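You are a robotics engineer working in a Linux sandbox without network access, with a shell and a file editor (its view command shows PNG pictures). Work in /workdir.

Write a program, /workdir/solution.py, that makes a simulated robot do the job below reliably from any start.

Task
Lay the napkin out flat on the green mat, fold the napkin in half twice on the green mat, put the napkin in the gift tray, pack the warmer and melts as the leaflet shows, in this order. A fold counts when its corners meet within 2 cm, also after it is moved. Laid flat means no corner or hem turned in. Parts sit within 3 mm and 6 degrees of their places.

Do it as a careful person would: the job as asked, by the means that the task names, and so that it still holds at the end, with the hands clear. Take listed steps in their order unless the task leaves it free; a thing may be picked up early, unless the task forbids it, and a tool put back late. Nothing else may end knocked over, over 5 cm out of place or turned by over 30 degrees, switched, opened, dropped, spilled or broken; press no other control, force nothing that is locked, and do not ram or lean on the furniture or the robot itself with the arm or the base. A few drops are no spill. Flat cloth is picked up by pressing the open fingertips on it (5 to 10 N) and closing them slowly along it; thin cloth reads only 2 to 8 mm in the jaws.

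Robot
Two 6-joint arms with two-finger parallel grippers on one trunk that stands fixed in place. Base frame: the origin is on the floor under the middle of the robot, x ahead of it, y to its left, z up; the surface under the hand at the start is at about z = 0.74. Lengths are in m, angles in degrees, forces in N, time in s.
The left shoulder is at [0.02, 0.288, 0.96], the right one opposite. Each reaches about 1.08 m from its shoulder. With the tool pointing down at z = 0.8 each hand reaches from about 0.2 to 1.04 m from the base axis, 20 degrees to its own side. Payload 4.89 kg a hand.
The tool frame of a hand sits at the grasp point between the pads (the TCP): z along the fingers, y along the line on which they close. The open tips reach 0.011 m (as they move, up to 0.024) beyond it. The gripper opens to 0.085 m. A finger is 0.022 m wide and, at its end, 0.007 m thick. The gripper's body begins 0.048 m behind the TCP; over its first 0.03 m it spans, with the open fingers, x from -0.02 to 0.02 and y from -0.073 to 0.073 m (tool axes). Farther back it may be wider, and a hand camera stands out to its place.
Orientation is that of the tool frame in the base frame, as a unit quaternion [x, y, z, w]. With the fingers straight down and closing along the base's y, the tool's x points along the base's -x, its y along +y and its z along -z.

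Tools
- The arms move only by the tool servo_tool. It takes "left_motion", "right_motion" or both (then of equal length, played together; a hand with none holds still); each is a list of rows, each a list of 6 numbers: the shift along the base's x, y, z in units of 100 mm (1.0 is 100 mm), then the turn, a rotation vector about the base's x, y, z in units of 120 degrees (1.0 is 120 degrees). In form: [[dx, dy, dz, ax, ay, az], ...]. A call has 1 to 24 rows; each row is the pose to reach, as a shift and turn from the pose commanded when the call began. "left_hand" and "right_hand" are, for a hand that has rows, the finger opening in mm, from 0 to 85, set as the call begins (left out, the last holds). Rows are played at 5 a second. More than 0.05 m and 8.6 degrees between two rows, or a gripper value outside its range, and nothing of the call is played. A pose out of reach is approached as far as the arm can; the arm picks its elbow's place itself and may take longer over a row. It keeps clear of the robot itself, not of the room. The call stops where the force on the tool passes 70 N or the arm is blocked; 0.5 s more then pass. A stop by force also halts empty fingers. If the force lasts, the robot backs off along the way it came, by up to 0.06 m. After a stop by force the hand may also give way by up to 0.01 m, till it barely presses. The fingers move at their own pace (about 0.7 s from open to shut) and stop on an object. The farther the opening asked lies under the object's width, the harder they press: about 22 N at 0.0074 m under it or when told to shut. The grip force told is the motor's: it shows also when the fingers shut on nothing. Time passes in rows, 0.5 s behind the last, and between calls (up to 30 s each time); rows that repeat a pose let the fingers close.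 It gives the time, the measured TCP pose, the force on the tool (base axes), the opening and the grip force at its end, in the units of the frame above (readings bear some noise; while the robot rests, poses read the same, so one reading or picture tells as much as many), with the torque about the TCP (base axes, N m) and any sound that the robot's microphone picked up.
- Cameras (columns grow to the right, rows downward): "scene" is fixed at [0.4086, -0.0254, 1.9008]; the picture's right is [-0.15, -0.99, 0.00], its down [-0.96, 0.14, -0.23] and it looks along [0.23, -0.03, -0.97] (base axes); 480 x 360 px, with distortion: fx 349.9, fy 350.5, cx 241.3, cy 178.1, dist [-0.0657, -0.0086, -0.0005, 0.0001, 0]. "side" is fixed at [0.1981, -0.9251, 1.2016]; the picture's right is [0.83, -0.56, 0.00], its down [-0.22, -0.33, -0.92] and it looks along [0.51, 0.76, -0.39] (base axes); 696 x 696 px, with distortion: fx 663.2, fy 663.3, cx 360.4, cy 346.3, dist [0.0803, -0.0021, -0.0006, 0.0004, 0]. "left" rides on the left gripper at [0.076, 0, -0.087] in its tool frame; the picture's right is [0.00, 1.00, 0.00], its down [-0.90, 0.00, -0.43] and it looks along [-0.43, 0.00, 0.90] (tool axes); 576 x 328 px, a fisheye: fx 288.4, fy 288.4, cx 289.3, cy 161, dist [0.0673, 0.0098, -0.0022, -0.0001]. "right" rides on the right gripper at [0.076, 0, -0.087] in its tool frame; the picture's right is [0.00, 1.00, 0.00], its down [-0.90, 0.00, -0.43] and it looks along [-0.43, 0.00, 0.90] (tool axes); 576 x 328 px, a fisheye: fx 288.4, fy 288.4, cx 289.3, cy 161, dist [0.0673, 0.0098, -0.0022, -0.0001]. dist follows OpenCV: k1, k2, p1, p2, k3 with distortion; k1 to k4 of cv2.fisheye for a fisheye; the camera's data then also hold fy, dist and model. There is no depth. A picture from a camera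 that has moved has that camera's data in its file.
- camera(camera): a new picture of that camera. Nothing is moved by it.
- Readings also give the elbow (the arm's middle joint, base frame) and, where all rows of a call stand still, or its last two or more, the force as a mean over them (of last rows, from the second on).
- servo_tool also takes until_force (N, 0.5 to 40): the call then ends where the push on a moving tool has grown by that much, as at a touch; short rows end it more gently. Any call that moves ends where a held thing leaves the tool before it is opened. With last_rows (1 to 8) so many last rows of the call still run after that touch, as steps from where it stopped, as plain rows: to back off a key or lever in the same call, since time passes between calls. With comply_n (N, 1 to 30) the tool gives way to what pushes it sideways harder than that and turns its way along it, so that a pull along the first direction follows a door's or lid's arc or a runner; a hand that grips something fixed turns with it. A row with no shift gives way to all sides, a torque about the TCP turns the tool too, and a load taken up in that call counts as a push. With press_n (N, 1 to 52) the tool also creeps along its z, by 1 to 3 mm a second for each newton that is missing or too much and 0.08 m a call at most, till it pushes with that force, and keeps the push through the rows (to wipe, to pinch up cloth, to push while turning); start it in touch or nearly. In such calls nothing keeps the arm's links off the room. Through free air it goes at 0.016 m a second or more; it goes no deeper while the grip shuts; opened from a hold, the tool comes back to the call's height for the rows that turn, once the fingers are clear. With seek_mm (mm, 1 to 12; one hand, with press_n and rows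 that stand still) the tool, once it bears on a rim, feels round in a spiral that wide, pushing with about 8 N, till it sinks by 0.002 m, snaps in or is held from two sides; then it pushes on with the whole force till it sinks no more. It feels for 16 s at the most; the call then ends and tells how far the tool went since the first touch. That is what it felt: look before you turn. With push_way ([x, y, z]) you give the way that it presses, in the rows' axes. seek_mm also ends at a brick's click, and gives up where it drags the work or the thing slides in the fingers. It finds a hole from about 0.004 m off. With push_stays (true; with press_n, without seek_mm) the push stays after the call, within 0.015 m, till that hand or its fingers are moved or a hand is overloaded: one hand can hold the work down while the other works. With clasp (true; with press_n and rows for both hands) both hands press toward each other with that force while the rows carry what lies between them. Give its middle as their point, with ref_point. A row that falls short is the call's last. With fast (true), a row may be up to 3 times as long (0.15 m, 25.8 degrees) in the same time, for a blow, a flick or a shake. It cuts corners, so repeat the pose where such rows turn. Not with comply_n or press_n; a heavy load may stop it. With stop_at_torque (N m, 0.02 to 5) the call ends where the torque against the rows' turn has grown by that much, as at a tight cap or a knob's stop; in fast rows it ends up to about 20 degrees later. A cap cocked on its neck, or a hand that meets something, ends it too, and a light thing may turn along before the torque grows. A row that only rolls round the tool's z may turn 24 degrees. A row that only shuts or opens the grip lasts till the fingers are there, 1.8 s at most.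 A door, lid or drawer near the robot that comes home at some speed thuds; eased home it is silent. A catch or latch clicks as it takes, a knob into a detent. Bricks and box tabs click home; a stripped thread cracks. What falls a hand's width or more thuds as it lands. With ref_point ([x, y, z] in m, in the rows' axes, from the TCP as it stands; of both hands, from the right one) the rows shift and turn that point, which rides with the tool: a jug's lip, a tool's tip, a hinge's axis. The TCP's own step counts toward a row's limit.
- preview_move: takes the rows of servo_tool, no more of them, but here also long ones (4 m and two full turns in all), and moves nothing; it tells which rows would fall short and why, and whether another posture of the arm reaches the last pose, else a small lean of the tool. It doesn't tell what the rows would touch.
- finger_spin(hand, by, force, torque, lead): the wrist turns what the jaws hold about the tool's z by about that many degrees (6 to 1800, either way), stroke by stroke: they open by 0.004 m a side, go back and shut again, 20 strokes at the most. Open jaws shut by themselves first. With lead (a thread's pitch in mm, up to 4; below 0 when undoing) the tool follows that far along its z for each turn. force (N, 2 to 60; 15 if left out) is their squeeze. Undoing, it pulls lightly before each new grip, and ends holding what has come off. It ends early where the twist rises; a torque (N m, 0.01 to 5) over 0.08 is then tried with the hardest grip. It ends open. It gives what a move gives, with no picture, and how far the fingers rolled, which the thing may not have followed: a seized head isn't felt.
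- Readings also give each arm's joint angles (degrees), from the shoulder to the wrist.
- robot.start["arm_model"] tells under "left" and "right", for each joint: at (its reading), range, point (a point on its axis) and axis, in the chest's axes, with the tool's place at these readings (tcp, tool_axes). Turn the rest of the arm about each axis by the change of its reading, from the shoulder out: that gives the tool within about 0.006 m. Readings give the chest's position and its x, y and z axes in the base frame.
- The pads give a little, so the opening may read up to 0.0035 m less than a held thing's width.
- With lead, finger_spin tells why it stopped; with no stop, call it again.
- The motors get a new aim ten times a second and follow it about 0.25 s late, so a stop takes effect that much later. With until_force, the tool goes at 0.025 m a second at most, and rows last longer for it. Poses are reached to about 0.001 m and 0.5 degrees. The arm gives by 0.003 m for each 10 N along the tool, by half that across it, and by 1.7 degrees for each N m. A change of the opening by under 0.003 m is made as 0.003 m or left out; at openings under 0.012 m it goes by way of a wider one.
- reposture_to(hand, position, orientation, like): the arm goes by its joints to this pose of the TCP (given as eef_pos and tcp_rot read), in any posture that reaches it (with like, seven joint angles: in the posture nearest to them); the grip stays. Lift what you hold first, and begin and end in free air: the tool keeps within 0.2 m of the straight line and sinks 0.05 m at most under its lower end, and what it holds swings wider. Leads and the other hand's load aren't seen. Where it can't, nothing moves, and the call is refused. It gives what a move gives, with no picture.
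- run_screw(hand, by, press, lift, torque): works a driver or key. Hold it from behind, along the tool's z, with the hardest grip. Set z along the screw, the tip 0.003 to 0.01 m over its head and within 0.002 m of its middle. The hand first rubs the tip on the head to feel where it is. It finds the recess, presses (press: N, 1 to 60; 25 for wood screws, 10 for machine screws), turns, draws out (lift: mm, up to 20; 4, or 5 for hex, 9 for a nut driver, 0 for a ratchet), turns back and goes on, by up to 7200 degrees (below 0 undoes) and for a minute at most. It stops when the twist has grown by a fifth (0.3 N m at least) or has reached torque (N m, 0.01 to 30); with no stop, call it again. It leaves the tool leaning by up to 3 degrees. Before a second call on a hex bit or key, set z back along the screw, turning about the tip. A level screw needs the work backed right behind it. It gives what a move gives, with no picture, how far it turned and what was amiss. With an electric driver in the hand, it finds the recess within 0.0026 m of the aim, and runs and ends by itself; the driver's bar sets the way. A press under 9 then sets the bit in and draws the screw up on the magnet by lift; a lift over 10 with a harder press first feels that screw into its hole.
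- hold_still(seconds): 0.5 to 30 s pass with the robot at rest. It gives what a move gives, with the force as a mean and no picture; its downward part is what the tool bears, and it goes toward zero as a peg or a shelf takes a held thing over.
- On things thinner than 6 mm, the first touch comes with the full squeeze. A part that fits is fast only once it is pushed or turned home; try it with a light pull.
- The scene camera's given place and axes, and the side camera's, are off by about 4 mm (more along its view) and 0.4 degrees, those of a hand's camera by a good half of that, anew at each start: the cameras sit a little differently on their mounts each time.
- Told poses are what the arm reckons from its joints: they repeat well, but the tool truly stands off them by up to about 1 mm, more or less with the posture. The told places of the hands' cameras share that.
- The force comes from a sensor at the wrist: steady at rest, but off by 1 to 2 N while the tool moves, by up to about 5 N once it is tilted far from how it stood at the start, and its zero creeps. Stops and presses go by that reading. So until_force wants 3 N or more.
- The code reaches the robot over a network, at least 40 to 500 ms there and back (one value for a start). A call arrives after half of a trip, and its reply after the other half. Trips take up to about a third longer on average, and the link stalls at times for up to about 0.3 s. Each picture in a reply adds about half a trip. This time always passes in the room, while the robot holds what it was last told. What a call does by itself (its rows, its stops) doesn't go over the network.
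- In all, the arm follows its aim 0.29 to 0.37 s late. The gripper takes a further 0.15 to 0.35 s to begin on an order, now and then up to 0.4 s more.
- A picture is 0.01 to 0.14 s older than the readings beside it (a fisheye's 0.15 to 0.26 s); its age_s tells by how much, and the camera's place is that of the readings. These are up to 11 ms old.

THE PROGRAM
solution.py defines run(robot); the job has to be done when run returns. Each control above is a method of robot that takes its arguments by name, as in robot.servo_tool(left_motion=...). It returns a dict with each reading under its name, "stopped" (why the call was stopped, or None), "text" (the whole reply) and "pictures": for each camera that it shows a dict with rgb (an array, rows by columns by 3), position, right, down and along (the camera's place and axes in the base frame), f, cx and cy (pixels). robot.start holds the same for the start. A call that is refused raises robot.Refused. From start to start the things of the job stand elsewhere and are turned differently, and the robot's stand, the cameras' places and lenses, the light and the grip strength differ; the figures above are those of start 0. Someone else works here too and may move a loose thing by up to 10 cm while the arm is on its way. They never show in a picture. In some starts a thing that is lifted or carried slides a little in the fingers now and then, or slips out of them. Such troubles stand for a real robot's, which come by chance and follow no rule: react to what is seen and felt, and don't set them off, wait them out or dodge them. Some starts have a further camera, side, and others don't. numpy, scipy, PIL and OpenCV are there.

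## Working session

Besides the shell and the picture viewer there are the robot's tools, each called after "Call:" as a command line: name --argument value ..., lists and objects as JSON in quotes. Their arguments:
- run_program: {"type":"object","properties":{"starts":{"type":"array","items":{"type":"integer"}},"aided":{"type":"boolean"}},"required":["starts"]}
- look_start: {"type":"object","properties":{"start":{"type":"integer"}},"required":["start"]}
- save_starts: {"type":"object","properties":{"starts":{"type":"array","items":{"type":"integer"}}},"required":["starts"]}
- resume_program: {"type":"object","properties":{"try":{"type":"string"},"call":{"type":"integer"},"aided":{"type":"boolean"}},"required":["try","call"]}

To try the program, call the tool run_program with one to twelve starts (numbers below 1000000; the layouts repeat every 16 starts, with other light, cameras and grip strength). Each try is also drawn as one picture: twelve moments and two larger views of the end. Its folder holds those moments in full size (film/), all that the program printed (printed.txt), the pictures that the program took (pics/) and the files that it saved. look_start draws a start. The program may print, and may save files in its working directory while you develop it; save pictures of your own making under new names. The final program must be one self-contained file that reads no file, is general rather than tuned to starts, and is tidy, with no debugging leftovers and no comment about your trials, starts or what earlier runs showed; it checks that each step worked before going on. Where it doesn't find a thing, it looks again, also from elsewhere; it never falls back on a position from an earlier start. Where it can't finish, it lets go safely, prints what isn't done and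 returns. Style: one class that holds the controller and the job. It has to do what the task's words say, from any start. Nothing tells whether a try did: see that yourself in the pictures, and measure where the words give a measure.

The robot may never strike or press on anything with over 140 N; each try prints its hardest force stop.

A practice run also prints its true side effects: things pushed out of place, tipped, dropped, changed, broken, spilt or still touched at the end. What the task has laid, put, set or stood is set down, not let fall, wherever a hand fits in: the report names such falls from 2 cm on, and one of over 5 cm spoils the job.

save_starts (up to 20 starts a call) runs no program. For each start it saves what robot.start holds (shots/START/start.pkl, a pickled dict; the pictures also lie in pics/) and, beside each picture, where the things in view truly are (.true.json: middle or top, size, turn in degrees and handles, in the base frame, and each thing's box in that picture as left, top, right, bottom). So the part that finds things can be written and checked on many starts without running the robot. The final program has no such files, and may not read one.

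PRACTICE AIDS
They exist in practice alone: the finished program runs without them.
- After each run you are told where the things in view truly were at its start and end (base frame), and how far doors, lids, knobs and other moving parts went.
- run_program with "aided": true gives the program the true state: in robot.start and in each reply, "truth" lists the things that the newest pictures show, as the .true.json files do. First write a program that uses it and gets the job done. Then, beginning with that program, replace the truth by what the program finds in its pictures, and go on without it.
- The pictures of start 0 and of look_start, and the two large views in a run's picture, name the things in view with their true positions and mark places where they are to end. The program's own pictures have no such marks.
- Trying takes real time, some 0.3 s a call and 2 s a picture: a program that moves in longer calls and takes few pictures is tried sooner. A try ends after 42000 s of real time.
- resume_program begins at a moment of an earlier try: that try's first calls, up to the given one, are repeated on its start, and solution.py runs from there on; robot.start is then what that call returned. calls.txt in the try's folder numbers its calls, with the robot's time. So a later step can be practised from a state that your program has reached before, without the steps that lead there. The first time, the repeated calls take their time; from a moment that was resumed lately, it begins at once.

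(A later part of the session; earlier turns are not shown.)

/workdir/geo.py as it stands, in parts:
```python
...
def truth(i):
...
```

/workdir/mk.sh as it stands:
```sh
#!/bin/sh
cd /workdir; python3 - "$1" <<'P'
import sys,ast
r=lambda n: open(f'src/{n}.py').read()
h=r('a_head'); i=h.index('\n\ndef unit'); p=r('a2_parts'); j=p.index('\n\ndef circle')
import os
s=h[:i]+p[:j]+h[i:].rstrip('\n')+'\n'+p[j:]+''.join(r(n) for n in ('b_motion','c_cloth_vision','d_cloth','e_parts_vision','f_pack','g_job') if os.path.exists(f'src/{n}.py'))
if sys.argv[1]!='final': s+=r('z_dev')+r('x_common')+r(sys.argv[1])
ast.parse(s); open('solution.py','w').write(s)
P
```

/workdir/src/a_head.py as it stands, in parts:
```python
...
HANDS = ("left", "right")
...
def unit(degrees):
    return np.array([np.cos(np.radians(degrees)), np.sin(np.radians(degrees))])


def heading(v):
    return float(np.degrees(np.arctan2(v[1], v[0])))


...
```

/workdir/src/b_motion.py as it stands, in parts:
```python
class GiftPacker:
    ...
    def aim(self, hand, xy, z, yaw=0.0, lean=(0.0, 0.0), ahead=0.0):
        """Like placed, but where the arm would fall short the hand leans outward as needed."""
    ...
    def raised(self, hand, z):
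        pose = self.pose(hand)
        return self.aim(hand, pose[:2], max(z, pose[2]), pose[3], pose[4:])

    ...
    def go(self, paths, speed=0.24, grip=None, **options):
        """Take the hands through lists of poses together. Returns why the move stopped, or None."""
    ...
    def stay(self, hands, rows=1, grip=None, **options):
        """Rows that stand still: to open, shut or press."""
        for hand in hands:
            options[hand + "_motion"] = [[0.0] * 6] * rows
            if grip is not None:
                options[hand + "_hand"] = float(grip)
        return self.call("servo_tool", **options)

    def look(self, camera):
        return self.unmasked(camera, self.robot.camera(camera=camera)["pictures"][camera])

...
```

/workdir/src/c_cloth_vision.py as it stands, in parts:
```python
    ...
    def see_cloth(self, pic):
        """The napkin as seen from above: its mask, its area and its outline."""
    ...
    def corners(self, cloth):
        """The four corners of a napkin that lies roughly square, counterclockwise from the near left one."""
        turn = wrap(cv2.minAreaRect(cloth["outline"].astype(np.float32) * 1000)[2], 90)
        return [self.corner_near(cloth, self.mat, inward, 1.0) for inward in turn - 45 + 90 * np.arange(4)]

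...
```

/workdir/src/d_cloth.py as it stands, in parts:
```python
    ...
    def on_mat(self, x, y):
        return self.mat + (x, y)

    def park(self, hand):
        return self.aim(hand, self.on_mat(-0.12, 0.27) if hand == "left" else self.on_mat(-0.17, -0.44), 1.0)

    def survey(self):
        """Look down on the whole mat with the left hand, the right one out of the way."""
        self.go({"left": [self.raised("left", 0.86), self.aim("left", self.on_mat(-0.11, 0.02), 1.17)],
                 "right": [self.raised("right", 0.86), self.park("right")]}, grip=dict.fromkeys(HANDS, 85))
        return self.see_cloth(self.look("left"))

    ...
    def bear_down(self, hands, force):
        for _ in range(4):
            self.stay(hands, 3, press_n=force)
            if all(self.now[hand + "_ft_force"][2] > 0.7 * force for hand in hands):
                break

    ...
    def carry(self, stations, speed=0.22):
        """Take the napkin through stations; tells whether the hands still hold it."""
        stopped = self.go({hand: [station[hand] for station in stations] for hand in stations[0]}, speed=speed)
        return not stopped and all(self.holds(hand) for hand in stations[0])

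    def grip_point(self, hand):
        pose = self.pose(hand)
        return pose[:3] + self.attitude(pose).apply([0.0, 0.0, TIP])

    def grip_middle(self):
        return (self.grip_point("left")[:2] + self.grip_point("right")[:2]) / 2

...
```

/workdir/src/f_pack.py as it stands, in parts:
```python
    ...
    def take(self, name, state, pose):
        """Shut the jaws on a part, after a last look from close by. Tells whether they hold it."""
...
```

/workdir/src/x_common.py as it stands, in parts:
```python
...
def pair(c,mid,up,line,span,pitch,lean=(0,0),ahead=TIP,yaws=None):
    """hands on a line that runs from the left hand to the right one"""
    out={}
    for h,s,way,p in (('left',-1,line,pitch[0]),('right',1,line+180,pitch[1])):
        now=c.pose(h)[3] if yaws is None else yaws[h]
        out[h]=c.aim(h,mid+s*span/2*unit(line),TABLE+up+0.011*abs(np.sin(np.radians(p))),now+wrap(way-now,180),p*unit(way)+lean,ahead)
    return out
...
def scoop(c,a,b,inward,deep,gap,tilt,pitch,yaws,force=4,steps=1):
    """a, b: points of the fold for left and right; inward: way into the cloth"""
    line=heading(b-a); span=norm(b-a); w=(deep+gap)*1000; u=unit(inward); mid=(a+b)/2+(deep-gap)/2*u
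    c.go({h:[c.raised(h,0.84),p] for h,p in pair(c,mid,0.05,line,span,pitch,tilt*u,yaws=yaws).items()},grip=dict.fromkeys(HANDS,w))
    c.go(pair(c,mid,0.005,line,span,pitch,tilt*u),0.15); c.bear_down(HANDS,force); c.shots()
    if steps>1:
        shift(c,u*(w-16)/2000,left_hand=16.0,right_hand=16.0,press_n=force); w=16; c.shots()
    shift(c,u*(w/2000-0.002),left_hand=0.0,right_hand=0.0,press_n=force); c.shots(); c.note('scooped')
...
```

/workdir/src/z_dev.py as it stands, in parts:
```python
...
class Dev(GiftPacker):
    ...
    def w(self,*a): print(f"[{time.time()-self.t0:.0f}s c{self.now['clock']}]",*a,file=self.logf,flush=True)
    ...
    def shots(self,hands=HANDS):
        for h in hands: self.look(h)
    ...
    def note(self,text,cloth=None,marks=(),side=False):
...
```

```bash
cd /workdir; python3 - <<'P'
import json
for l in open('runs/021_start8/truth.txt'):
    d=json.loads(l)
for t in d['truth']:
    if t['name']=='napkin': print(t)
P
for r in 010 018 019 020 021 026; do echo == $r; grep -hE '\] N[0-9]+ ' runs/${r}_start*/log.txt | cut -c1-190; done; which gcc g++ cc clang; python3 -c "import numba" 
```

```text
{'name': 'napkin', 'centre': [0.515, -0.199, 0.766], 'corners': [[0.437, -0.117, 0.76], [0.435, -0.286, 0.767], [0.593, -0.28, 0.769], [0.594, -0.126, 0.771]], 'top_z': 0.786, 'own_corners': [[0.568, -0.133, 0.785], [0.57, -0.131, 0.759], [0.572, -0.126, 0.759], [0.594, -0.126, 0.771]], 'lies_open': 0.25}
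== 010
[5s c135.2] N1 flat area 0.1062 TRUE open 0.93 top 0.756 [[126, 146, 1], [127, -186, 3], [-196, -189, 5], [-201, 140, 1]]
[100s c149.9] N2 lifted  TRUE open 0.16 top 0.939 [[125, -17, 67], [122, -47, 33], [-195, -31, 31], [-186, -25, 31]]
[157s c155.9] N3 hang  TRUE open 0.11 top 0.943 [[148, 111, 61], [143, 108, 37], [-175, 126, 35], [-169, 130, 35]]
[207s c159.6] N4 down  TRUE open 0.48 top 0.764 [[158, 50, 1], [138, 42, 1], [-178, 53, 1], [-174, 59, 1]]
[252s c163.9] N5 off  TRUE open 0.5 top 0.758 [[156, 50, 2], [138, 42, 1], [-178, 53, 1], [-174, 59, 1]]
[262s c168.6] N6 fold1 area 0.0562 TRUE open 0.5 top 0.758 [[156, 50, 2], [138, 42, 1], [-178, 53, 1], [-174, 59, 1]]
[391s c184.9] N7 lifted  TRUE open 0.06 top 0.942 [[-15, 49, 41], [-17, 35, 41], [-22, 55, 32], [-29, 56, 36]]
[441s c188.4] N8 hang  TRUE open 0.05 top 0.944 [[-213, 48, 44], [-215, 33, 45], [-220, 52, 35], [-225, 54, 39]]
[503s c192.1] N9 down  TRUE open 0.24 top 0.769 [[-114, 56, 4], [-117, 35, 2], [-134, 54, 4], [-132, 55, 5]]
[536s c195.4] N10 off  TRUE open 0.26 top 0.757 [[-114, 56, 4], [-117, 35, 2], [-134, 54, 4], [-132, 55, 4]]
[549s c200.7] N11 fold2 area 0.0297 TRUE open 0.26 top 0.757 [[-114, 56, 4], [-117, 35, 2], [-134, 54, 4], [-132, 55, 4]]
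[651s c213.1] N12 hang  TRUE open 0.05 top 0.963 [[-282, -279, 63], [-285, -292, 64], [-291, -276, 53], [-295, -273, 59]]
[705s c217.0] N13 down  TRUE open 0.25 top 0.778 [[-196, -272, 21], [-190, -289, 21], [-205, -273, 24], [-202, -273, 24]]
[733s c223.4] N14 end  TRUE open 0.26 top 0.776 [[-196, -272, 21], [-191, -289, 21], [-206, -273, 24], [-202, -273, 25]]
== 018
[2s c112.4] N1 fold1 area 0.0576 TRUE open 0.5 top 0.753 [[-188, 52, 4], [144, 52, 1], [142, 59, 1], [-188, 56, 5]]
[86s c125.1] N2 scooped  TRUE open 0.46 top 0.76 [[-159, 51, 5], [146, 52, 1], [145, 59, 1], [-159, 54, 9]]
[114s c127.5] N3 lifted  TRUE open 0.42 top 0.814 [[-129, 52, 59], [146, 52, 1], [145, 59, 1], [-129, 55, 63]]
[145s c130.9] N4 hang  TRUE open 0.06 top 1.092 [[-157, 50, 338], [-154, 46, 24], [-146, 54, 29], [-158, 53, 342]]
[186s c134.9] N5 laid  TRUE open 0.39 top 0.858 [[143, 50, 103], [-112, 42, 2], [-104, 51, 1], [143, 54, 107]]
[217s c137.6] N6 tail area 0.0109 TRUE open 0.25 top 0.843 [[-37, 51, 88], [-113, 42, 2], [-104, 51, 1], [-37, 54, 92]]
[222s c137.6] N7 tail area 0.0176 TRUE open 0.25 top 0.843 [[-37, 51, 88], [-113, 42, 2], [-104, 51, 1], [-37, 54, 92]]
[256s c140.4] N8 down  TRUE open 0.25 top 0.77 [[-86, 42, 15], [-112, 43, 2], [-103, 51, 1], [-86, 45, 20]]
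[277s c144.3] N9 released  TRUE open 0.25 top 0.759 [[-109, 40, 12], [-112, 43, 1], [-103, 51, 1], [-108, 45, 14]]
[286s c148.5] N10 fold2 area 0.0297 TRUE open 0.25 top 0.759 [[-109, 40, 12], [-112, 43, 1], [-103, 51, 1], [-108, 45, 14]]
[388s c160.1] N11 scooped  TRUE open 0.23 top 0.77 [[-80, 33, 23], [-80, 43, 2], [-99, 47, 1], [-83, 43, 30]]
[424s c162.5] N12 lifted  TRUE open 0.24 top 0.823 [[-39, 34, 75], [-46, 39, 49], [-93, 50, 1], [-41, 43, 83]]
[485s c167.5] N13 hang  TRUE open 0.16 top 0.977 [[17, -286, 230], [10, -280, 203], [-2, -205, 1], [16, -276, 237]]
[540s c171.3] N14 in  TRUE open 0.3 top 0.799 [[-161, -286, 52], [-165, -281, 23], [-5, -211, 4], [-162, -277, 59]]
[588s c179.1] N15 end  TRUE open 0.33 top 0.794 [[-187, -282, 26], [-175, -280, 19], [-6, -210, 5], [-187, -275, 27]]
== 019
[2s c112.4] N1 fold1 area 0.0576 TRUE open 0.5 top 0.753 [[-188, 52, 4], [144, 52, 1], [142, 59, 1], [-188, 56, 5]]
[103s c124.1] N2 scooped  TRUE open 0.46 top 0.766 [[-168, 47, 1], [140, 55, 1], [138, 62, 1], [-169, 48, 14]]
[134s c126.5] N3 lifted  TRUE open 0.41 top 0.822 [[-130, 50, 56], [140, 55, 1], [137, 63, 1], [-136, 49, 70]]
[167s c129.8] N4 hang  TRUE open 0.41 top 0.822 [[-130, 50, 56], [140, 55, 1], [137, 63, 1], [-136, 49, 70]]
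[233s c135.6] N5 tail area 0.0180 TRUE open 0.27 top 0.847 [[-37, 51, 82], [-118, 39, 1], [-93, 77, 1], [-49, 49, 94]]
[238s c135.6] N6 tail area 0.0207 TRUE open 0.27 top 0.847 [[-37, 51, 82], [-118, 39, 1], [-93, 77, 1], [-49, 49, 94]]
[277s c138.7] N7 down  TRUE open 0.27 top 0.779 [[-71, 73, 14], [-119, 38, 1], [-94, 77, 1], [-83, 72, 26]]
[307s c142.4] N8 released  TRUE open 0.27 top 0.765 [[-83, 74, 2], [-119, 38, 1], [-94, 77, 1], [-91, 77, 4]]
[318s c146.8] N9 fold2 area 0.0316 TRUE open 0.27 top 0.765 [[-83, 74, 2], [-119, 38, 1], [-94, 77, 1], [-91, 77, 4]]
[384s c155.9] N10 scooped  TRUE open 0.25 top 0.765 [[-84, 81, 3], [-123, 41, 1], [-98, 80, 1], [-89, 82, 5]]
[431s c159.1] N11 hang  TRUE open 0.07 top 0.958 [[-58, 53, 66], [-62, 18, 31], [-57, 68, 49], [-65, 63, 69]]
[451s c160.5] N12 taut 1.6 0.1334  TRUE open 0.07 top 0.96 [[-61, 53, 68], [-65, 17, 33], [-59, 67, 51], [-69, 64, 71]]
[560s c167.7] N13 in  TRUE open 0.25 top 0.795 [[-179, -282, 20], [-212, -315, 19], [-194, -269, 19], [-179, -272, 25]]
[601s c174.7] N14 end  TRUE open 0.28 top 0.781 [[-179, -282, 20], [-212, -315, 19], [-194, -269, 19], [-178, -272, 24]]
== 020
[2s c112.4] N1 fold1 area 0.0576 TRUE open 0.5 top 0.753 [[-188, 52, 4], [144, 52, 1], [142, 59, 1], [-188, 56, 5]]
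[94s c123.6] N2 scooped  TRUE open 0.46 top 0.758 [[-160, 53, 2], [145, 52, 1], [143, 59, 1], [-161, 54, 5]]
[132s c126.3] N3 lifted  TRUE open 0.41 top 0.812 [[-120, 52, 57], [145, 52, 1], [143, 59, 1], [-121, 53, 58]]
[175s c129.7] N4 tail area 0.0116 TRUE open 0.26 top 0.829 [[62, 53, 75], [145, 52, 1], [143, 59, 1], [61, 54, 76]]
[182s c129.7] N5 tail area 0.0152 TRUE open 0.26 top 0.829 [[62, 53, 75], [145, 52, 1], [143, 59, 1], [61, 54, 76]]
[242s c133.2] N6 down  TRUE open 0.24 top 0.767 [[118, 57, 13], [147, 51, 1], [145, 57, 4], [119, 56, 15]]
[271s c135.4] N7 opened  TRUE open 0.24 top 0.768 [[123, 60, 27], [146, 52, 1], [145, 59, 1], [123, 60, 28]]
[294s c138.5] N8 released  TRUE open 0.25 top 0.759 [[139, 64, 16], [147, 52, 1], [145, 59, 1], [140, 64, 15]]
[304s c143.0] N9 fold2 area 0.0279 TRUE open 0.25 top 0.759 [[139, 64, 16], [147, 52, 1], [145, 59, 1], [140, 64, 15]]
[360s c154.9] N10 nose 56  TRUE open 0.24 top 0.761 [[141, 67, 15], [144, 54, 1], [143, 60, 1], [145, 65, 13]]
[374s c157.1] N11 nose 34  TRUE open 0.24 top 0.773 [[142, 67, 29], [143, 57, 1], [141, 61, 2], [140, 64, 7]]
[430s c163.3] N12 nose 0  TRUE open 0.21 top 0.779 [[153, 54, 34], [139, 54, 1], [141, 56, 6], [138, 54, 14]]
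[469s c165.6] N13 lifted  TRUE open 0.18 top 0.842 [[123, 25, 100], [109, 26, 67], [111, 28, 72], [108, 25, 80]]
[524s c170.4] N14 hang  TRUE open 0.11 top 1.051 [[-73, -262, 311], [-75, -249, 277], [-75, -249, 283], [-81, -254, 288]]
[541s c171.8] N15 half  TRUE open 0.11 top 1.051 [[-73, -262, 311], [-75, -249, 277], [-75, -249, 283], [-80, -254, 288]]
[599s c175.6] N16 in  TRUE open 0.13 top 0.81 [[-19, -276, 61], [-34, -275, 26], [-32, -273, 31], [-35, -275, 39]]
[686s c184.1] N17 end  TRUE open 0.14 top 0.809 [[-4, -269, 33], [-36, -279, 19], [-31, -273, 19], [-29, -273, 20]]
== 021
[53s c122.9] N1 fold1 area 0.0576 TRUE open 0.51 top 0.752 [[-179, 55, 4], [154, 51, 1], [153, 58, 1], [-179, 60, 5]]
[160s c135.1] N2 scooped  TRUE open 0.44 top 0.77 [[-143, 41, 12], [145, 53, 1], [140, 63, 1], [-142, 44, 18]]
[198s c137.9] N3 lifted  TRUE open 0.38 top 0.825 [[-104, 42, 66], [145, 53, 1], [140, 63, 1], [-103, 45, 73]]
[249s c141.3] N4 tail area 0.0123 TRUE open 0.23 top 0.842 [[80, 41, 85], [145, 53, 1], [140, 63, 1], [83, 44, 90]]
[256s c141.3] N5 tail area 0.0143 TRUE open 0.23 top 0.842 [[80, 41, 85], [145, 53, 1], [140, 63, 1], [83, 44, 91]]
[289s c144.1] N6 down  TRUE open 0.23 top 0.842 [[80, 41, 85], [145, 53, 1], [140, 63, 1], [83, 44, 91]]
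[320s c145.8] N7 opened  TRUE open 0.23 top 0.784 [[107, 48, 28], [146, 59, 1], [140, 67, 1], [112, 48, 37]]
[352s c148.8] N8 released  TRUE open 0.26 top 0.777 [[135, 59, 19], [145, 62, 1], [138, 70, 1], [166, 68, 14]]
[363s c153.3] N9 fold2 area 0.0300 TRUE open 0.26 top 0.777 [[135, 59, 19], [145, 62, 1], [138, 70, 1], [166, 68, 14]]
[445s c163.0] N10 half  TRUE open 0.23 top 0.776 [[124, 58, 19], [141, 65, 2], [139, 69, 3], [149, 65, 13]]
[497s c165.7] N11 scooped  TRUE open 0.2 top 0.778 [[117, 53, 21], [123, 54, 0], [124, 61, 0], [124, 60, 13]]
[539s c168.1] N12 lifted  TRUE open 0.18 top 0.829 [[85, 53, 71], [96, 56, 51], [99, 60, 51], [93, 60, 65]]
[636s c173.8] N13 hang  TRUE open 0.09 top 0.966 [[-250, -282, 208], [-239, -281, 187], [-235, -277, 187], [-241, -277, 202]]
[707s c177.5] N14 in  TRUE open 0.21 top 0.805 [[-79, -281, 49], [-83, -279, 27], [-84, -272, 26], [-74, -276, 38]]
[736s c179.6] N15 opened  TRUE open 0.24 top 0.796 [[-89, -282, 44], [-78, -279, 19], [-76, -274, 20], [-61, -276, 34]]
[767s c186.4] N16 end  TRUE open 0.25 top 0.786 [[-80, -281, 45], [-78, -279, 19], [-76, -274, 19], [-54, -274, 31]]
== 026
[3s c112.4] N1 fold1 area 0.0576 TRUE open 0.5 top 0.753 [[-188, 52, 4], [144, 52, 1], [142, 59, 1], [-188, 56, 5]]
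[114s c122.7] N2 half  TRUE open 0.49 top 0.753 [[-184, 52, 2], [144, 52, 1], [142, 59, 1], [-185, 54, 6]]
[192s c128.4] N3 ploughed  TRUE open 0.47 top 0.762 [[-162, 49, 0], [144, 52, 1], [143, 59, 1], [-160, 53, 4]]
[221s c132.4] N4 tail area 0.0150 TRUE open 0.29 top 0.828 [[-72, -47, 1], [144, 52, 1], [143, 59, 1], [61, 54, 76]]
[225s c132.4] N5 tail area 0.0098 TRUE open 0.29 top 0.828 [[-72, -47, 1], [144, 52, 1], [143, 59, 1], [61, 54, 76]]
[254s c136.7] N6 opened  TRUE open 0.27 top 0.767 [[-22, -48, 18], [146, 52, 1], [145, 59, 1], [120, 53, 24]]
[269s c139.2] N7 released  TRUE open 0.26 top 0.77 [[11, -77, 17], [161, 50, 1], [158, 56, 1], [147, 51, 16]]
[295s c145.1] N8 pressed  TRUE open 0.26 top 0.777 [[23, -79, 13], [161, 50, 0], [158, 56, 4], [154, 52, 14]]
[308s c146.6] N9 ironed  TRUE open 0.26 top 0.769 [[23, -78, 14], [161, 50, 1], [158, 56, 1], [150, 52, 16]]
[316s c151.0] N10 fold2 area 0.0283 TRUE open 0.26 top 0.769 [[23, -78, 14], [161, 50, 1], [158, 56, 1], [150, 52, 16]]
[377s c164.9] N11 half  TRUE open 0.26 top 0.765 [[21, -75, 17], [163, 49, 1], [161, 56, 1], [152, 52, 16]]
[451s c170.6] N12 ploughed  TRUE open 0.25 top 0.766 [[29, -71, 19], [182, 51, 1], [180, 57, 1], [157, 56, 16]]
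[526s c176.8] N13 hang  TRUE open 0.06 top 0.952 [[18, -259, 80], [1, -271, 33], [25, -268, 34], [23, -263, 69]]
[578s c181.1] N14 in  TRUE open 0.25 top 0.782 [[-52, -257, 35], [-34, -271, 19], [-10, -263, 25], [-59, -265, 33]]
[622s c187.6] N15 end  TRUE open 0.27 top 0.778 [[-50, -258, 38], [-34, -271, 19], [-10, -263, 25], [-56, -265, 34]]which: no gcc in (/usr/local/sbin:/usr/local/bin:/usr/sbin:/usr/bin:/sbin:/bin)
which: no g++ in (/usr/local/sbin:/usr/local/bin:/usr/sbin:/usr/bin:/sbin:/bin)
which: no cc in (/usr/local/sbin:/usr/local/bin:/usr/sbin:/usr/bin:/sbin:/bin)
which: no clang in (/usr/local/sbin:/usr/local/bin:/usr/sbin:/usr/bin:/sbin:/bin)
Traceback (most recent call last):
  File "<string>", line 1, in <module>
    import numba
ModuleNotFoundError: No module named 'numba'
```

```bash
cd /workdir; for s in 1 2 3 4 5 6 7 8 9 10; do echo == $s $(grep -m1 VAR runs/011_start$s/log.txt | cut -c1-80); grep -hE '\] N[0-9]+ |tips' runs/011_start$s/log.txt | awk '/flat 1/{p=1} p{print} /fold1/{if(p) exit}' | sed 's/TRUE open//; s/^\[[0-9]*s //' | cut -c1-200; done
```

```text
== 1 [0s c0.0] mat [0.794 0.148] VAR press False edge2 False /workdir/runs/011_start1
c318.8] N20 flat 1 0.7 0.2 0.7 0.7 [321 318 309 332] 0.013 area 0.1048  0.92 top 0.758 [[135, 159, 18], [-186, 138, 1], [-174, -183, 7], [134, -154, 1]]
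c322.0] tips [[[143.0, -152.0], [143.0, 170.0]], [[-186.0, 145.0], [-176.0, -184.0]]]
c340.2] N21 hang 0.305   0.06 top 0.945 [[131, 167, 41], [-196, 129, 39], [-198, 125, 43], [121, 141, 39]]
c350.0] N22 fold1 True [165 336 164 341] 0.008 area 0.0570  0.5 top 0.767 [[132, 52, 27], [-197, 50, 7], [-198, 46, 1], [116, 48, 10]]
== 2 [0s c0.0] mat [0.75 0.146] VAR press True edge2 True /workdir/runs/011_start2
c269.3] N17 flat 1 0.2 0.4 0.5 0.3 [327 324 315 323] 0.011 area 0.1046  0.93 top 0.754 [[-177, -183, 1], [151, -155, 1], [137, 163, 9], [-188, 146, 1]]
c273.2] tips [[[150.0, -151.0], [136.0, 168.0]], [[-186.0, 138.0], [-174.0, -181.0]]]
c286.0] N18 hang 0.289   0.09 top 0.939 [[-190, 143, 37], [135, 113, 40], [149, 118, 49], [-182, 140, 32]]
c295.3] N19 fold1 True [164 333 157 330] 0.011 area 0.0563  0.5 top 0.754 [[-182, 49, 5], [146, 27, 1], [159, 22, 5], [-174, 58, 4]]
== 3 [0s c0.0] mat [0.648 0.092] VAR press False edge2 True /workdir/runs/011_start3
c125.2] N8 flat 1 0.2 0.2 0.3 0.4 [318 333 331 323] 0.008 area 0.1084  0.94 top 0.75 [[-195, 175, 1], [-180, -145, 2], [151, -146, 4], [130, 187, 1]]
c128.5] tips [[[153.0, -154.0], [129.0, 183.0]], [[-194.0, 174.0], [-179.0, -139.0]]]
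c144.4] N9 hang 0.299   0.07 top 0.942 [[-194, 127, 39], [-185, 126, 35], [146, 127, 34], [134, 133, 34]]
c154.6] N10 fold1 True [162 342 162 339] 0.007 area 0.0574  0.49 top 0.754 [[-194, 54, 2], [-187, 52, 1], [147, 50, 1], [134, 57, 1]]
== 4 [0s c0.0] mat [0.75 0.3 ] VAR press True edge2 False /workdir/runs/011_start4
c198.6] N10 flat 1 0.3 0.2 0.2 0.6 [335 327 320 324] 0.013 area 0.1071  0.95 top 0.756 [[137, -161, 1], [-193, -164, 1], [-186, 172, 1], [139, 160, 9]]
c202.6] tips [[[136.0, -158.0], [142.0, 168.0]], [[-192.0, 172.0], [-198.0, -160.0]]]
c218.9] N11 hang 0.299   0.1 top 0.941 [[140, 137, 32], [-189, 159, 37], [-189, 166, 36], [140, 137, 34]]
c230.4] N12 fold1 True [170 330 167 332] 0.006 area 0.0569  0.5 top 0.753 [[143, 54, 3], [-193, 54, 1], [-190, 59, 2], [144, 56, 8]]
== 5 [0s c0.0] mat [0.796 0.246] VAR press False edge2 False /workdir/runs/011_start5
c207.0] N14 flat 1 0.1 0.4 0.2 0.2 [335 311 320 327] 0.009 area 0.1057  0.94 top 0.759 [[-190, 163, 3], [-170, -172, 19], [142, -163, 1], [141, 161, 3]]
c210.2] tips [[[140.0, -161.0], [137.0, 164.0]], [[-188.0, 160.0], [-164.0, -180.0]]]
c226.1] N15 FAILED   0.07 top 0.942 [[-186, 169, 36], [-187, 135, 35], [131, 138, 35], [132, 141, 35]]
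== 6 [0s c0.0] mat [0.74 0.3 ] VAR press True edge2 True /workdir/runs/011_start6
c180.1] N12 flat 1 0.5 0.1 0.2 0.3 [314 315 328 320] 0.014 area 0.1034  0.92 top 0.755 [[129, -157, 4], [127, 170, 12], [-201, 174, 10], [-194, -141, 3]]
c183.4] tips [[[127.0, -157.0], [130.0, 173.0]], [[-200.0, 182.0], [-196.0, -139.0]]]
c202.5] N13 hang 0.306   0.1 top 0.943 [[151, 126, 39], [144, 152, 40], [-187, 163, 41], [-176, 137, 37]]
c212.2] N14 fold1 True [162 332 161 333] 0.007 area 0.0552  0.5 top 0.756 [[157, 48, 1], [148, 46, 13], [-185, 57, 10], [-180, 56, 3]]
== 7 [0s c0.0] mat [0.696 0.148] VAR press False edge2 True /workdir/runs/011_start7
c130.2] N8 flat 1 0.4 0.2 0.4 0.4 [334 338 331 322] 0.009 area 0.1105  0.96 top 0.752 [[136, 166, 5], [166, -158, 8], [-165, -195, 1], [-187, 140, 1]]
c133.6] tips [[[171.0, -167.0], [135.0, 174.0]], [[-185.0, 138.0], [-162.0, -198.0]]]
c144.1] N9 hang 0.300   0.08 top 0.943 [[138, 133, 33], [133, 127, 36], [-196, 142, 36], [-191, 145, 37]]
c154.1] N10 fold1 True [167 344 167 330] 0.009 area 0.0585  0.5 top 0.755 [[135, 55, 3], [133, 47, 1], [-204, 39, 1], [-196, 48, 1]]
== 8 [0s c0.0] mat [0.646 0.15 ] VAR press True edge2 False /workdir/runs/011_start8
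c81.9] N6 flat 1 0.4 0.5 0.6 0.3 [318 321 327 321] 0.009 area 0.1082  0.95 top 0.753 [[-195, -131, 1], [130, -133, 2], [125, 196, 1], [-198, 194, 1]]
c85.7] tips [[[124.0, -134.0], [121.0, 192.0]], [[-200.0, 186.0], [-195.0, -124.0]]]
c101.9] N7 hang 0.296   0.06 top 0.943 [[-186, 128, 37], [143, 126, 37], [142, 136, 34], [-187, 140, 36]]
c112.4] N8 fold1 True [165 339 165 327] 0.006 area 0.0575  0.5 top 0.753 [[-186, 50, 4], [146, 50, 1], [144, 57, 1], [-186, 54, 5]]
== 9 [0s c0.0] mat [0.804 0.254] VAR press False edge2 False /workdir/runs/011_start9
c235.5] N16 flat 1 0.5 0.4 0.5 0.3 [330 327 316 314] 0.011 area 0.1081  0.96 top 0.757 [[-180, 155, 17], [-190, -172, 1], [141, -164, 1], [139, 155, 1]]
c238.6] tips [[[136.0, -164.0], [136.0, 155.0]], [[-176.0, 163.0], [-191.0, -175.0]]]
c251.9] N17 hang 0.283   0.1 top 0.94 [[-179, 163, 41], [-181, 148, 40], [139, 130, 42], [137, 126, 48]]
c261.6] N18 fold1 True [158 327 156 329] 0.011 area 0.0554  0.5 top 0.759 [[-178, 54, 19], [-188, 53, 7], [144, 43, 7], [145, 34, 2]]
== 10 [0s c0.0] mat [0.748 0.148] VAR press True edge2 True /workdir/runs/011_start10
c78.0] N6 flat 1 0.3 0.3 0.2 0.3 [314 326 330 317] 0.008 area 0.1054  0.94 top 0.753 [[-187, -147, 1], [141, -130, 4], [112, 200, 10], [-207, 170, 1]]
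c81.2] tips [[[142.0, -130.0], [112.0, 203.0]], [[-209.0, 163.0], [-188.0, -140.0]]]
c92.7] N7 hang 0.302   0.06 top 0.943 [[-187, 127, 40], [139, 123, 35], [144, 146, 40], [-186, 139, 40]]
c102.1] N8 fold1 True [153 339 162 329] 0.008 area 0.0554  0.48 top 0.755 [[-187, 50, 4], [145, 49, 1], [143, 51, 11], [-188, 54, 4]]
```

```bash
cd /workdir
cat > src/run18.py <<'E'
def run(robot):
    c=Dev(robot)
    c.mat=np.array([0.648,0.148]); Y={'left':-90,'right':90}; P=(0,0); DEEP=0.036
    cloth=c.see_cloth(c.look('left')); c.note('fold1',cloth); K=np.array([k['tip'] for k in c.corners(cloth)])
    u=unit(heading(K[1]-K[0]))
    scoop(c,K[0]+0.018*u,K[1]-0.017*u,heading(u)+90,DEEP,0.008,3,P,Y,5)
    F,span,line=c.grip_middle(),c.span(),heading(u); inset=(c.grip_point('left')[:2]-K[0])@u
    at=lambda x,up,lean=0: pair(c,F+(x,0),up,line,span,P,(lean,0))
    c.carry([at(0.01,0.025),at(0.04,0.06),at(0.09,0.1),at(0.15,0.11),at(0.22,0.075,-10)],0.16)
    tips={}
    for h,way in (('left',45),('right',-45)):
        cl=c.see_cloth(c.look(h)); o=cl['outline']; tips[h]=o[np.argmax(o@unit(way))]; c.note('tail',cl,[tips[h]])
    c.w('tips',[np.round((t-c.mat)*1000).tolist() for t in tips.values()])
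    line=heading(tips['right']-tips['left']); G=tips['left']+(inset+span/2+0.002)*unit(line)-0.027*unit(line+90)
    to=lambda x,up,lean=0,wide=0: pair(c,G+x*unit(line+90),up,line,span+wide,P,(lean,0))
    c.carry([to(-0.015,0.035,-10),to(0,0.011,-10)],0.1); c.look('left'); c.note('down')
    c.stay(HANDS,grip=38); c.look('left'); c.note('opened')
    c.go({h:[to(0.015,0.011)[h],to(0.03,0.007,0,0.01)[h],to(0.046,0.006,0,0.02)[h]] for h in HANDS},0.06); c.shots(); c.note('brushed')
    c.go(to(0.046,0.04,0,0.02),0.1); c.shots(); c.note('lifted off')
    c.go(to(0.046,0.006,0,0.02),0.1); c.bear_down(HANDS,8); c.stay(HANDS,8,press_n=8); c.look('left'); c.note('pressed')
    c.go(to(0.046,0.04,0,0.02),0.1); c.shots(); c.note('ironed')
    cloth=c.survey(); c.note('fold2',cloth); K=np.array([k['tip'] for k in c.corners(cloth)]); c.w('K',np.round((K-c.mat)*1000).tolist())
    line=heading(K[1]-K[0]); u=unit(line)
    scoop(c,K[0]+0.018*u,K[1]-0.017*u,line+90,0.034,0.008,4,P,Y,5)
    start,span=c.grip_middle(),c.span(); bay=c.on_mat(-0.113,-0.355)
    at=lambda o,al,up,ln=-90: pair(c,o+(al,0),up,ln,span,P)
    c.carry([at(start,0.005,0.025,line),at(start,0.025,0.06,line),at(start,0.07,0.14),at(start,0.08,0.2),at(bay,0.12,0.2)],0.16); c.shots(); c.note('hang',side=True)
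    c.carry([at(bay,0.115,0.17),at(bay,0.06,0.13),at(bay,-0.01,0.06),at(bay,-0.056,0.028)],0.12); c.look('left'); c.note('in',side=True)
    c.stay(HANDS,grip=36)
    c.go({'left':[c.raised('left',0.86),c.park('left')],'right':[c.raised('right',0.86),c.aim('right',c.on_mat(-0.16,-0.355),0.98)]}); c.look('right'); c.note('end',side=True)
E
./mk.sh run18
```

```text
(no output)
```

Call:
resume_program --try "011_start8" --call 55 --aided true

```text
start 8: the program ran to its end; ended at 177 s after 51 calls; force stops 0; side effects: none; picture: runs/030_start8/film.png
truly, at the start (base frame, m): napkin middle [0.666, 0.094, 0.764], its own corners [[0.575, 0.089, 0.742], [0.624, -0.003, 0.741], [0.619, 0.026, 0.744], [0.714, 0.221, 0.754]], 21% lying open; green mat top [0.648, 0.148, 0.74], turned -90.0 degrees; gift tray top [0.535, -0.207, 0.758], turned -90.0 degrees; beeswax tealight middle [0.488, -0.377, 0.764], turned -90.0 degrees; melt warmer middle [0.691, -0.377, 0.781], turned -73.0 degrees; warmer dish middle [0.72, -0.478, 0.762], turned 21.0 degrees; pink wax melt middle [0.574, -0.464, 0.762], turned 95.0 degrees; green wax melt middle [0.602, -0.396, 0.762], turned -163.0 degrees; orange wax melt middle [0.509, -0.512, 0.762], turned -90.0 degrees; purple wax melt middle [0.521, -0.449, 0.762], turned 180.0 degrees; red wax melt middle [0.423, -0.405, 0.762], turned 90.0 degrees; gift tray middle [0.582, -0.207, 0.765], turned -90.0 degrees; gift board middle [0.586, -0.322, 0.746], turned -90.0 degrees; gift leaflet middle [0.929, -0.262, 0.873], turned -107.0 degrees
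truly, at the end (base frame, m): napkin middle [0.543, -0.204, 0.762], its own corners [[0.623, -0.134, 0.771], [0.627, -0.131, 0.759], [0.62, -0.121, 0.759], [0.631, -0.14, 0.763]], 26% lying open; green mat top [0.648, 0.148, 0.74], turned -90.0 degrees; gift tray top [0.534, -0.207, 0.758], turned -90.0 degrees; beeswax tealight middle [0.488, -0.377, 0.764], turned -90.0 degrees; melt warmer middle [0.691, -0.377, 0.781], turned -73.0 degrees; warmer dish middle [0.72, -0.478, 0.762], turned 21.0 degrees; pink wax melt middle [0.574, -0.464, 0.762], turned 95.0 degrees; green wax melt middle [0.602, -0.396, 0.762], turned -163.0 degrees; orange wax melt middle [0.508, -0.512, 0.762], turned -90.0 degrees; purple wax melt middle [0.521, -0.449, 0.762], turned 180.0 degrees; red wax melt middle [0.423, -0.405, 0.762], turned 90.0 degrees; gift tray middle [0.582, -0.207, 0.765], turned -90.0 degrees; gift board middle [0.586, -0.322, 0.746], turned -90.0 degrees
```

```bash
cd /workdir; grep -hE '\] N[0-9]+ |tips|STOP| K ' runs/030_start8/log.txt | cut -c1-190; ls runs/030_start8/pics; cat mont.py | head -20
```

```text
[3s c112.4] N1 fold1 area 0.0576 TRUE open 0.5 top 0.753 [[-188, 52, 4], [144, 52, 1], [142, 59, 1], [-188, 56, 5]]
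[129s c124.2] N2 scooped  TRUE open 0.45 top 0.757 [[-156, 45, 11], [143, 48, 1], [142, 55, 1], [-156, 42, 15]]
[174s c127.8] N3 tail area 0.0108 TRUE open 0.25 top 0.825 [[64, 45, 80], [143, 48, 1], [142, 55, 1], [65, 42, 84]]
[180s c127.8] N4 tail area 0.0085 TRUE open 0.25 top 0.826 [[64, 45, 80], [143, 48, 1], [142, 55, 1], [65, 42, 84]]
[180s c127.8] tips [[137.0, 56.0], [143.0, -109.0]]
[215s c130.5] N5 down  TRUE open 0.24 top 0.766 [[113, 46, 20], [146, 50, 1], [144, 57, 2], [114, 43, 24]]
[245s c132.9] N6 opened  TRUE open 0.25 top 0.774 [[124, 48, 30], [145, 50, 1], [144, 57, 1], [131, 46, 31]]
[276s c135.4] N7 brushed  TRUE open 0.25 top 0.763 [[161, 48, 11], [149, 49, 1], [147, 56, 1], [156, 53, 2]]
[291s c137.7] N8 lifted off  TRUE open 0.26 top 0.757 [[158, 50, 10], [149, 49, 1], [147, 56, 1], [155, 54, 3]]
[345s c144.1] N9 pressed  TRUE open 0.26 top 0.757 [[159, 50, 6], [149, 49, 0], [147, 56, 1], [161, 56, 1]]
[366s c145.9] N10 ironed  TRUE open 0.26 top 0.757 [[158, 51, 10], [149, 49, 1], [147, 56, 1], [158, 55, 2]]
[378s c150.3] N11 fold2 area 0.0286 TRUE open 0.26 top 0.757 [[158, 51, 10], [149, 49, 1], [147, 56, 1], [158, 55, 2]]
[378s c150.3] K [[-7.0, 38.0], [13.0, -127.0], [169.0, -103.0], [157.0, 50.0]]
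[473s c159.8] N12 scooped  TRUE open 0.23 top 0.763 [[163, 49, 10], [154, 48, 1], [152, 55, 1], [163, 53, 3]]
[568s c165.3] N13 hang  TRUE open 0.06 top 0.951 [[18, -278, 59], [-2, -281, 42], [9, -267, 53], [9, -286, 45]]
[641s c169.6] N14 in  TRUE open 0.24 top 0.784 [[-26, -282, 31], [-21, -279, 19], [-28, -269, 19], [-17, -288, 23]]
[696s c175.9] N15 end  TRUE open 0.26 top 0.781 [[-25, -282, 31], [-21, -279, 19], [-28, -269, 19], [-17, -288, 23]]
074_left.json
074_left.png
080_left.json
080_left.png
081_right.json
081_right.png
084_left.json
084_left.png
085_right.json
085_right.png
087_left.json
087_left.png
088_right.json
088_right.png
090_left.json
090_left.png
093_left.json
093_left.png
095_left.json
095_left.png
096_right.json
096_right.png
098_left.json
098_left.png
099_right.json
099_right.png
104_left.json
104_left.png
106_left.json
106_left.png
107_right.json
107_right.png
110_left.json
110_left.png
114_left.json
114_left.png
115_right.json
115_right.png
118_left.json
118_left.png
119_right.json
119_right.png
121_left.json
121_left.png
122_right.json
122_right.png
123_side.json
123_side.png
126_left.json
126_left.png
127_side.json
127_side.png
130_right.json
130_right.png
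131_side.json
131_side.png
#!/usr/bin/env python3
import sys
from PIL import Image, ImageDraw
def mont(files,out,cols=2,scale=1.0):
    ims=[Image.open(f).convert('RGB') for f in files]
    w=int(max(i.size[0] for i in ims)*scale); h=int(max(i.size[1] for i in ims)*scale)
    W=Image.new('RGB',(w*min(cols,len(ims)),h*((len(ims)+cols-1)//cols)))
    for k,(f,i) in enumerate(zip(files,ims)):
        i=i.resize((int(i.size[0]*scale),int(i.size[1]*scale)),Image.LANCZOS)
        ImageDraw.Draw(i).text((3,3),'/'.join(f.replace('/pics','').split('/')[-2:])[:-4],fill=(255,255,0),stroke_width=1,stroke_fill=(0,0,0))
        W.paste(i,((k%cols)*w,(k//cols)*h))
    W.save(out)
if __name__=='__main__':
    mont(sys.argv[4:],sys.argv[1],int(sys.argv[2]),float(sys.argv[3]))
```

```bash
cd /workdir; P=runs/030_start8/pics; python3 mont.py v/m30.png 3 0.9 $P/080_left.png $P/090_left.png $P/095_left.png $P/106_left.png $P/110_left.png $P/118_left.png $P/121_left.png $P/126_left.png $P/130_right.png; cat sidecrop.py | head -20
```

```text
import sys,glob,json,cv2,numpy as np,fake,solution as S
# sidecrop.py OUT cols size half index runs... : crop of the index-th side picture round the true napkin
out,cols,size,half,idx=sys.argv[1],int(sys.argv[2]),int(sys.argv[3]),float(sys.argv[4]),sys.argv[5]; ims=[]
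for k in idx.split(','):
  for d in sys.argv[6:]:
    recs=[json.loads(l) for l in open(d+'/truth.txt')]; recs=[r for r in recs if r['cam']=='side']
    files=sorted(f for f in glob.glob(d+'/pics/*_side.png') if '000_' not in f)
    r,f=recs[int(k)],files[int(k)]; n=[t for t in r['truth'] if t['name']=='napkin' and 'top' not in t][0]
    C=np.array(n['own_corners']); P=C.mean(0); P[2]=(P[2]+n['top_z'])/2
    p=fake.load(f[:-4]); u=S.project(p,P); h=half*p['f']/np.linalg.norm(P-p['position']); s=size/2/h
    im=cv2.warpAffine(p['rgb'][...,::-1].copy(),np.array([[s,0,size/2-s*u[0]],[0,s,size/2-s*u[1]]]),(size,size),flags=cv2.INTER_CUBIC)
    for j,c in enumerate(S.project(p,C)): q=((c-u)*s+size/2).astype(int); cv2.circle(im,tuple(q.tolist()),2,(255,255,0),-1)
    cv2.putText(im,d.split('/')[-1].replace('_start',':'),(2,14),0,0.5,(0,255,255),1); ims.append(im)
while len(ims)%cols: ims.append(ims[0]*0)
cv2.imwrite(out,np.vstack([np.hstack(ims[k:k+cols]) for k in range(0,len(ims),cols)]))
```

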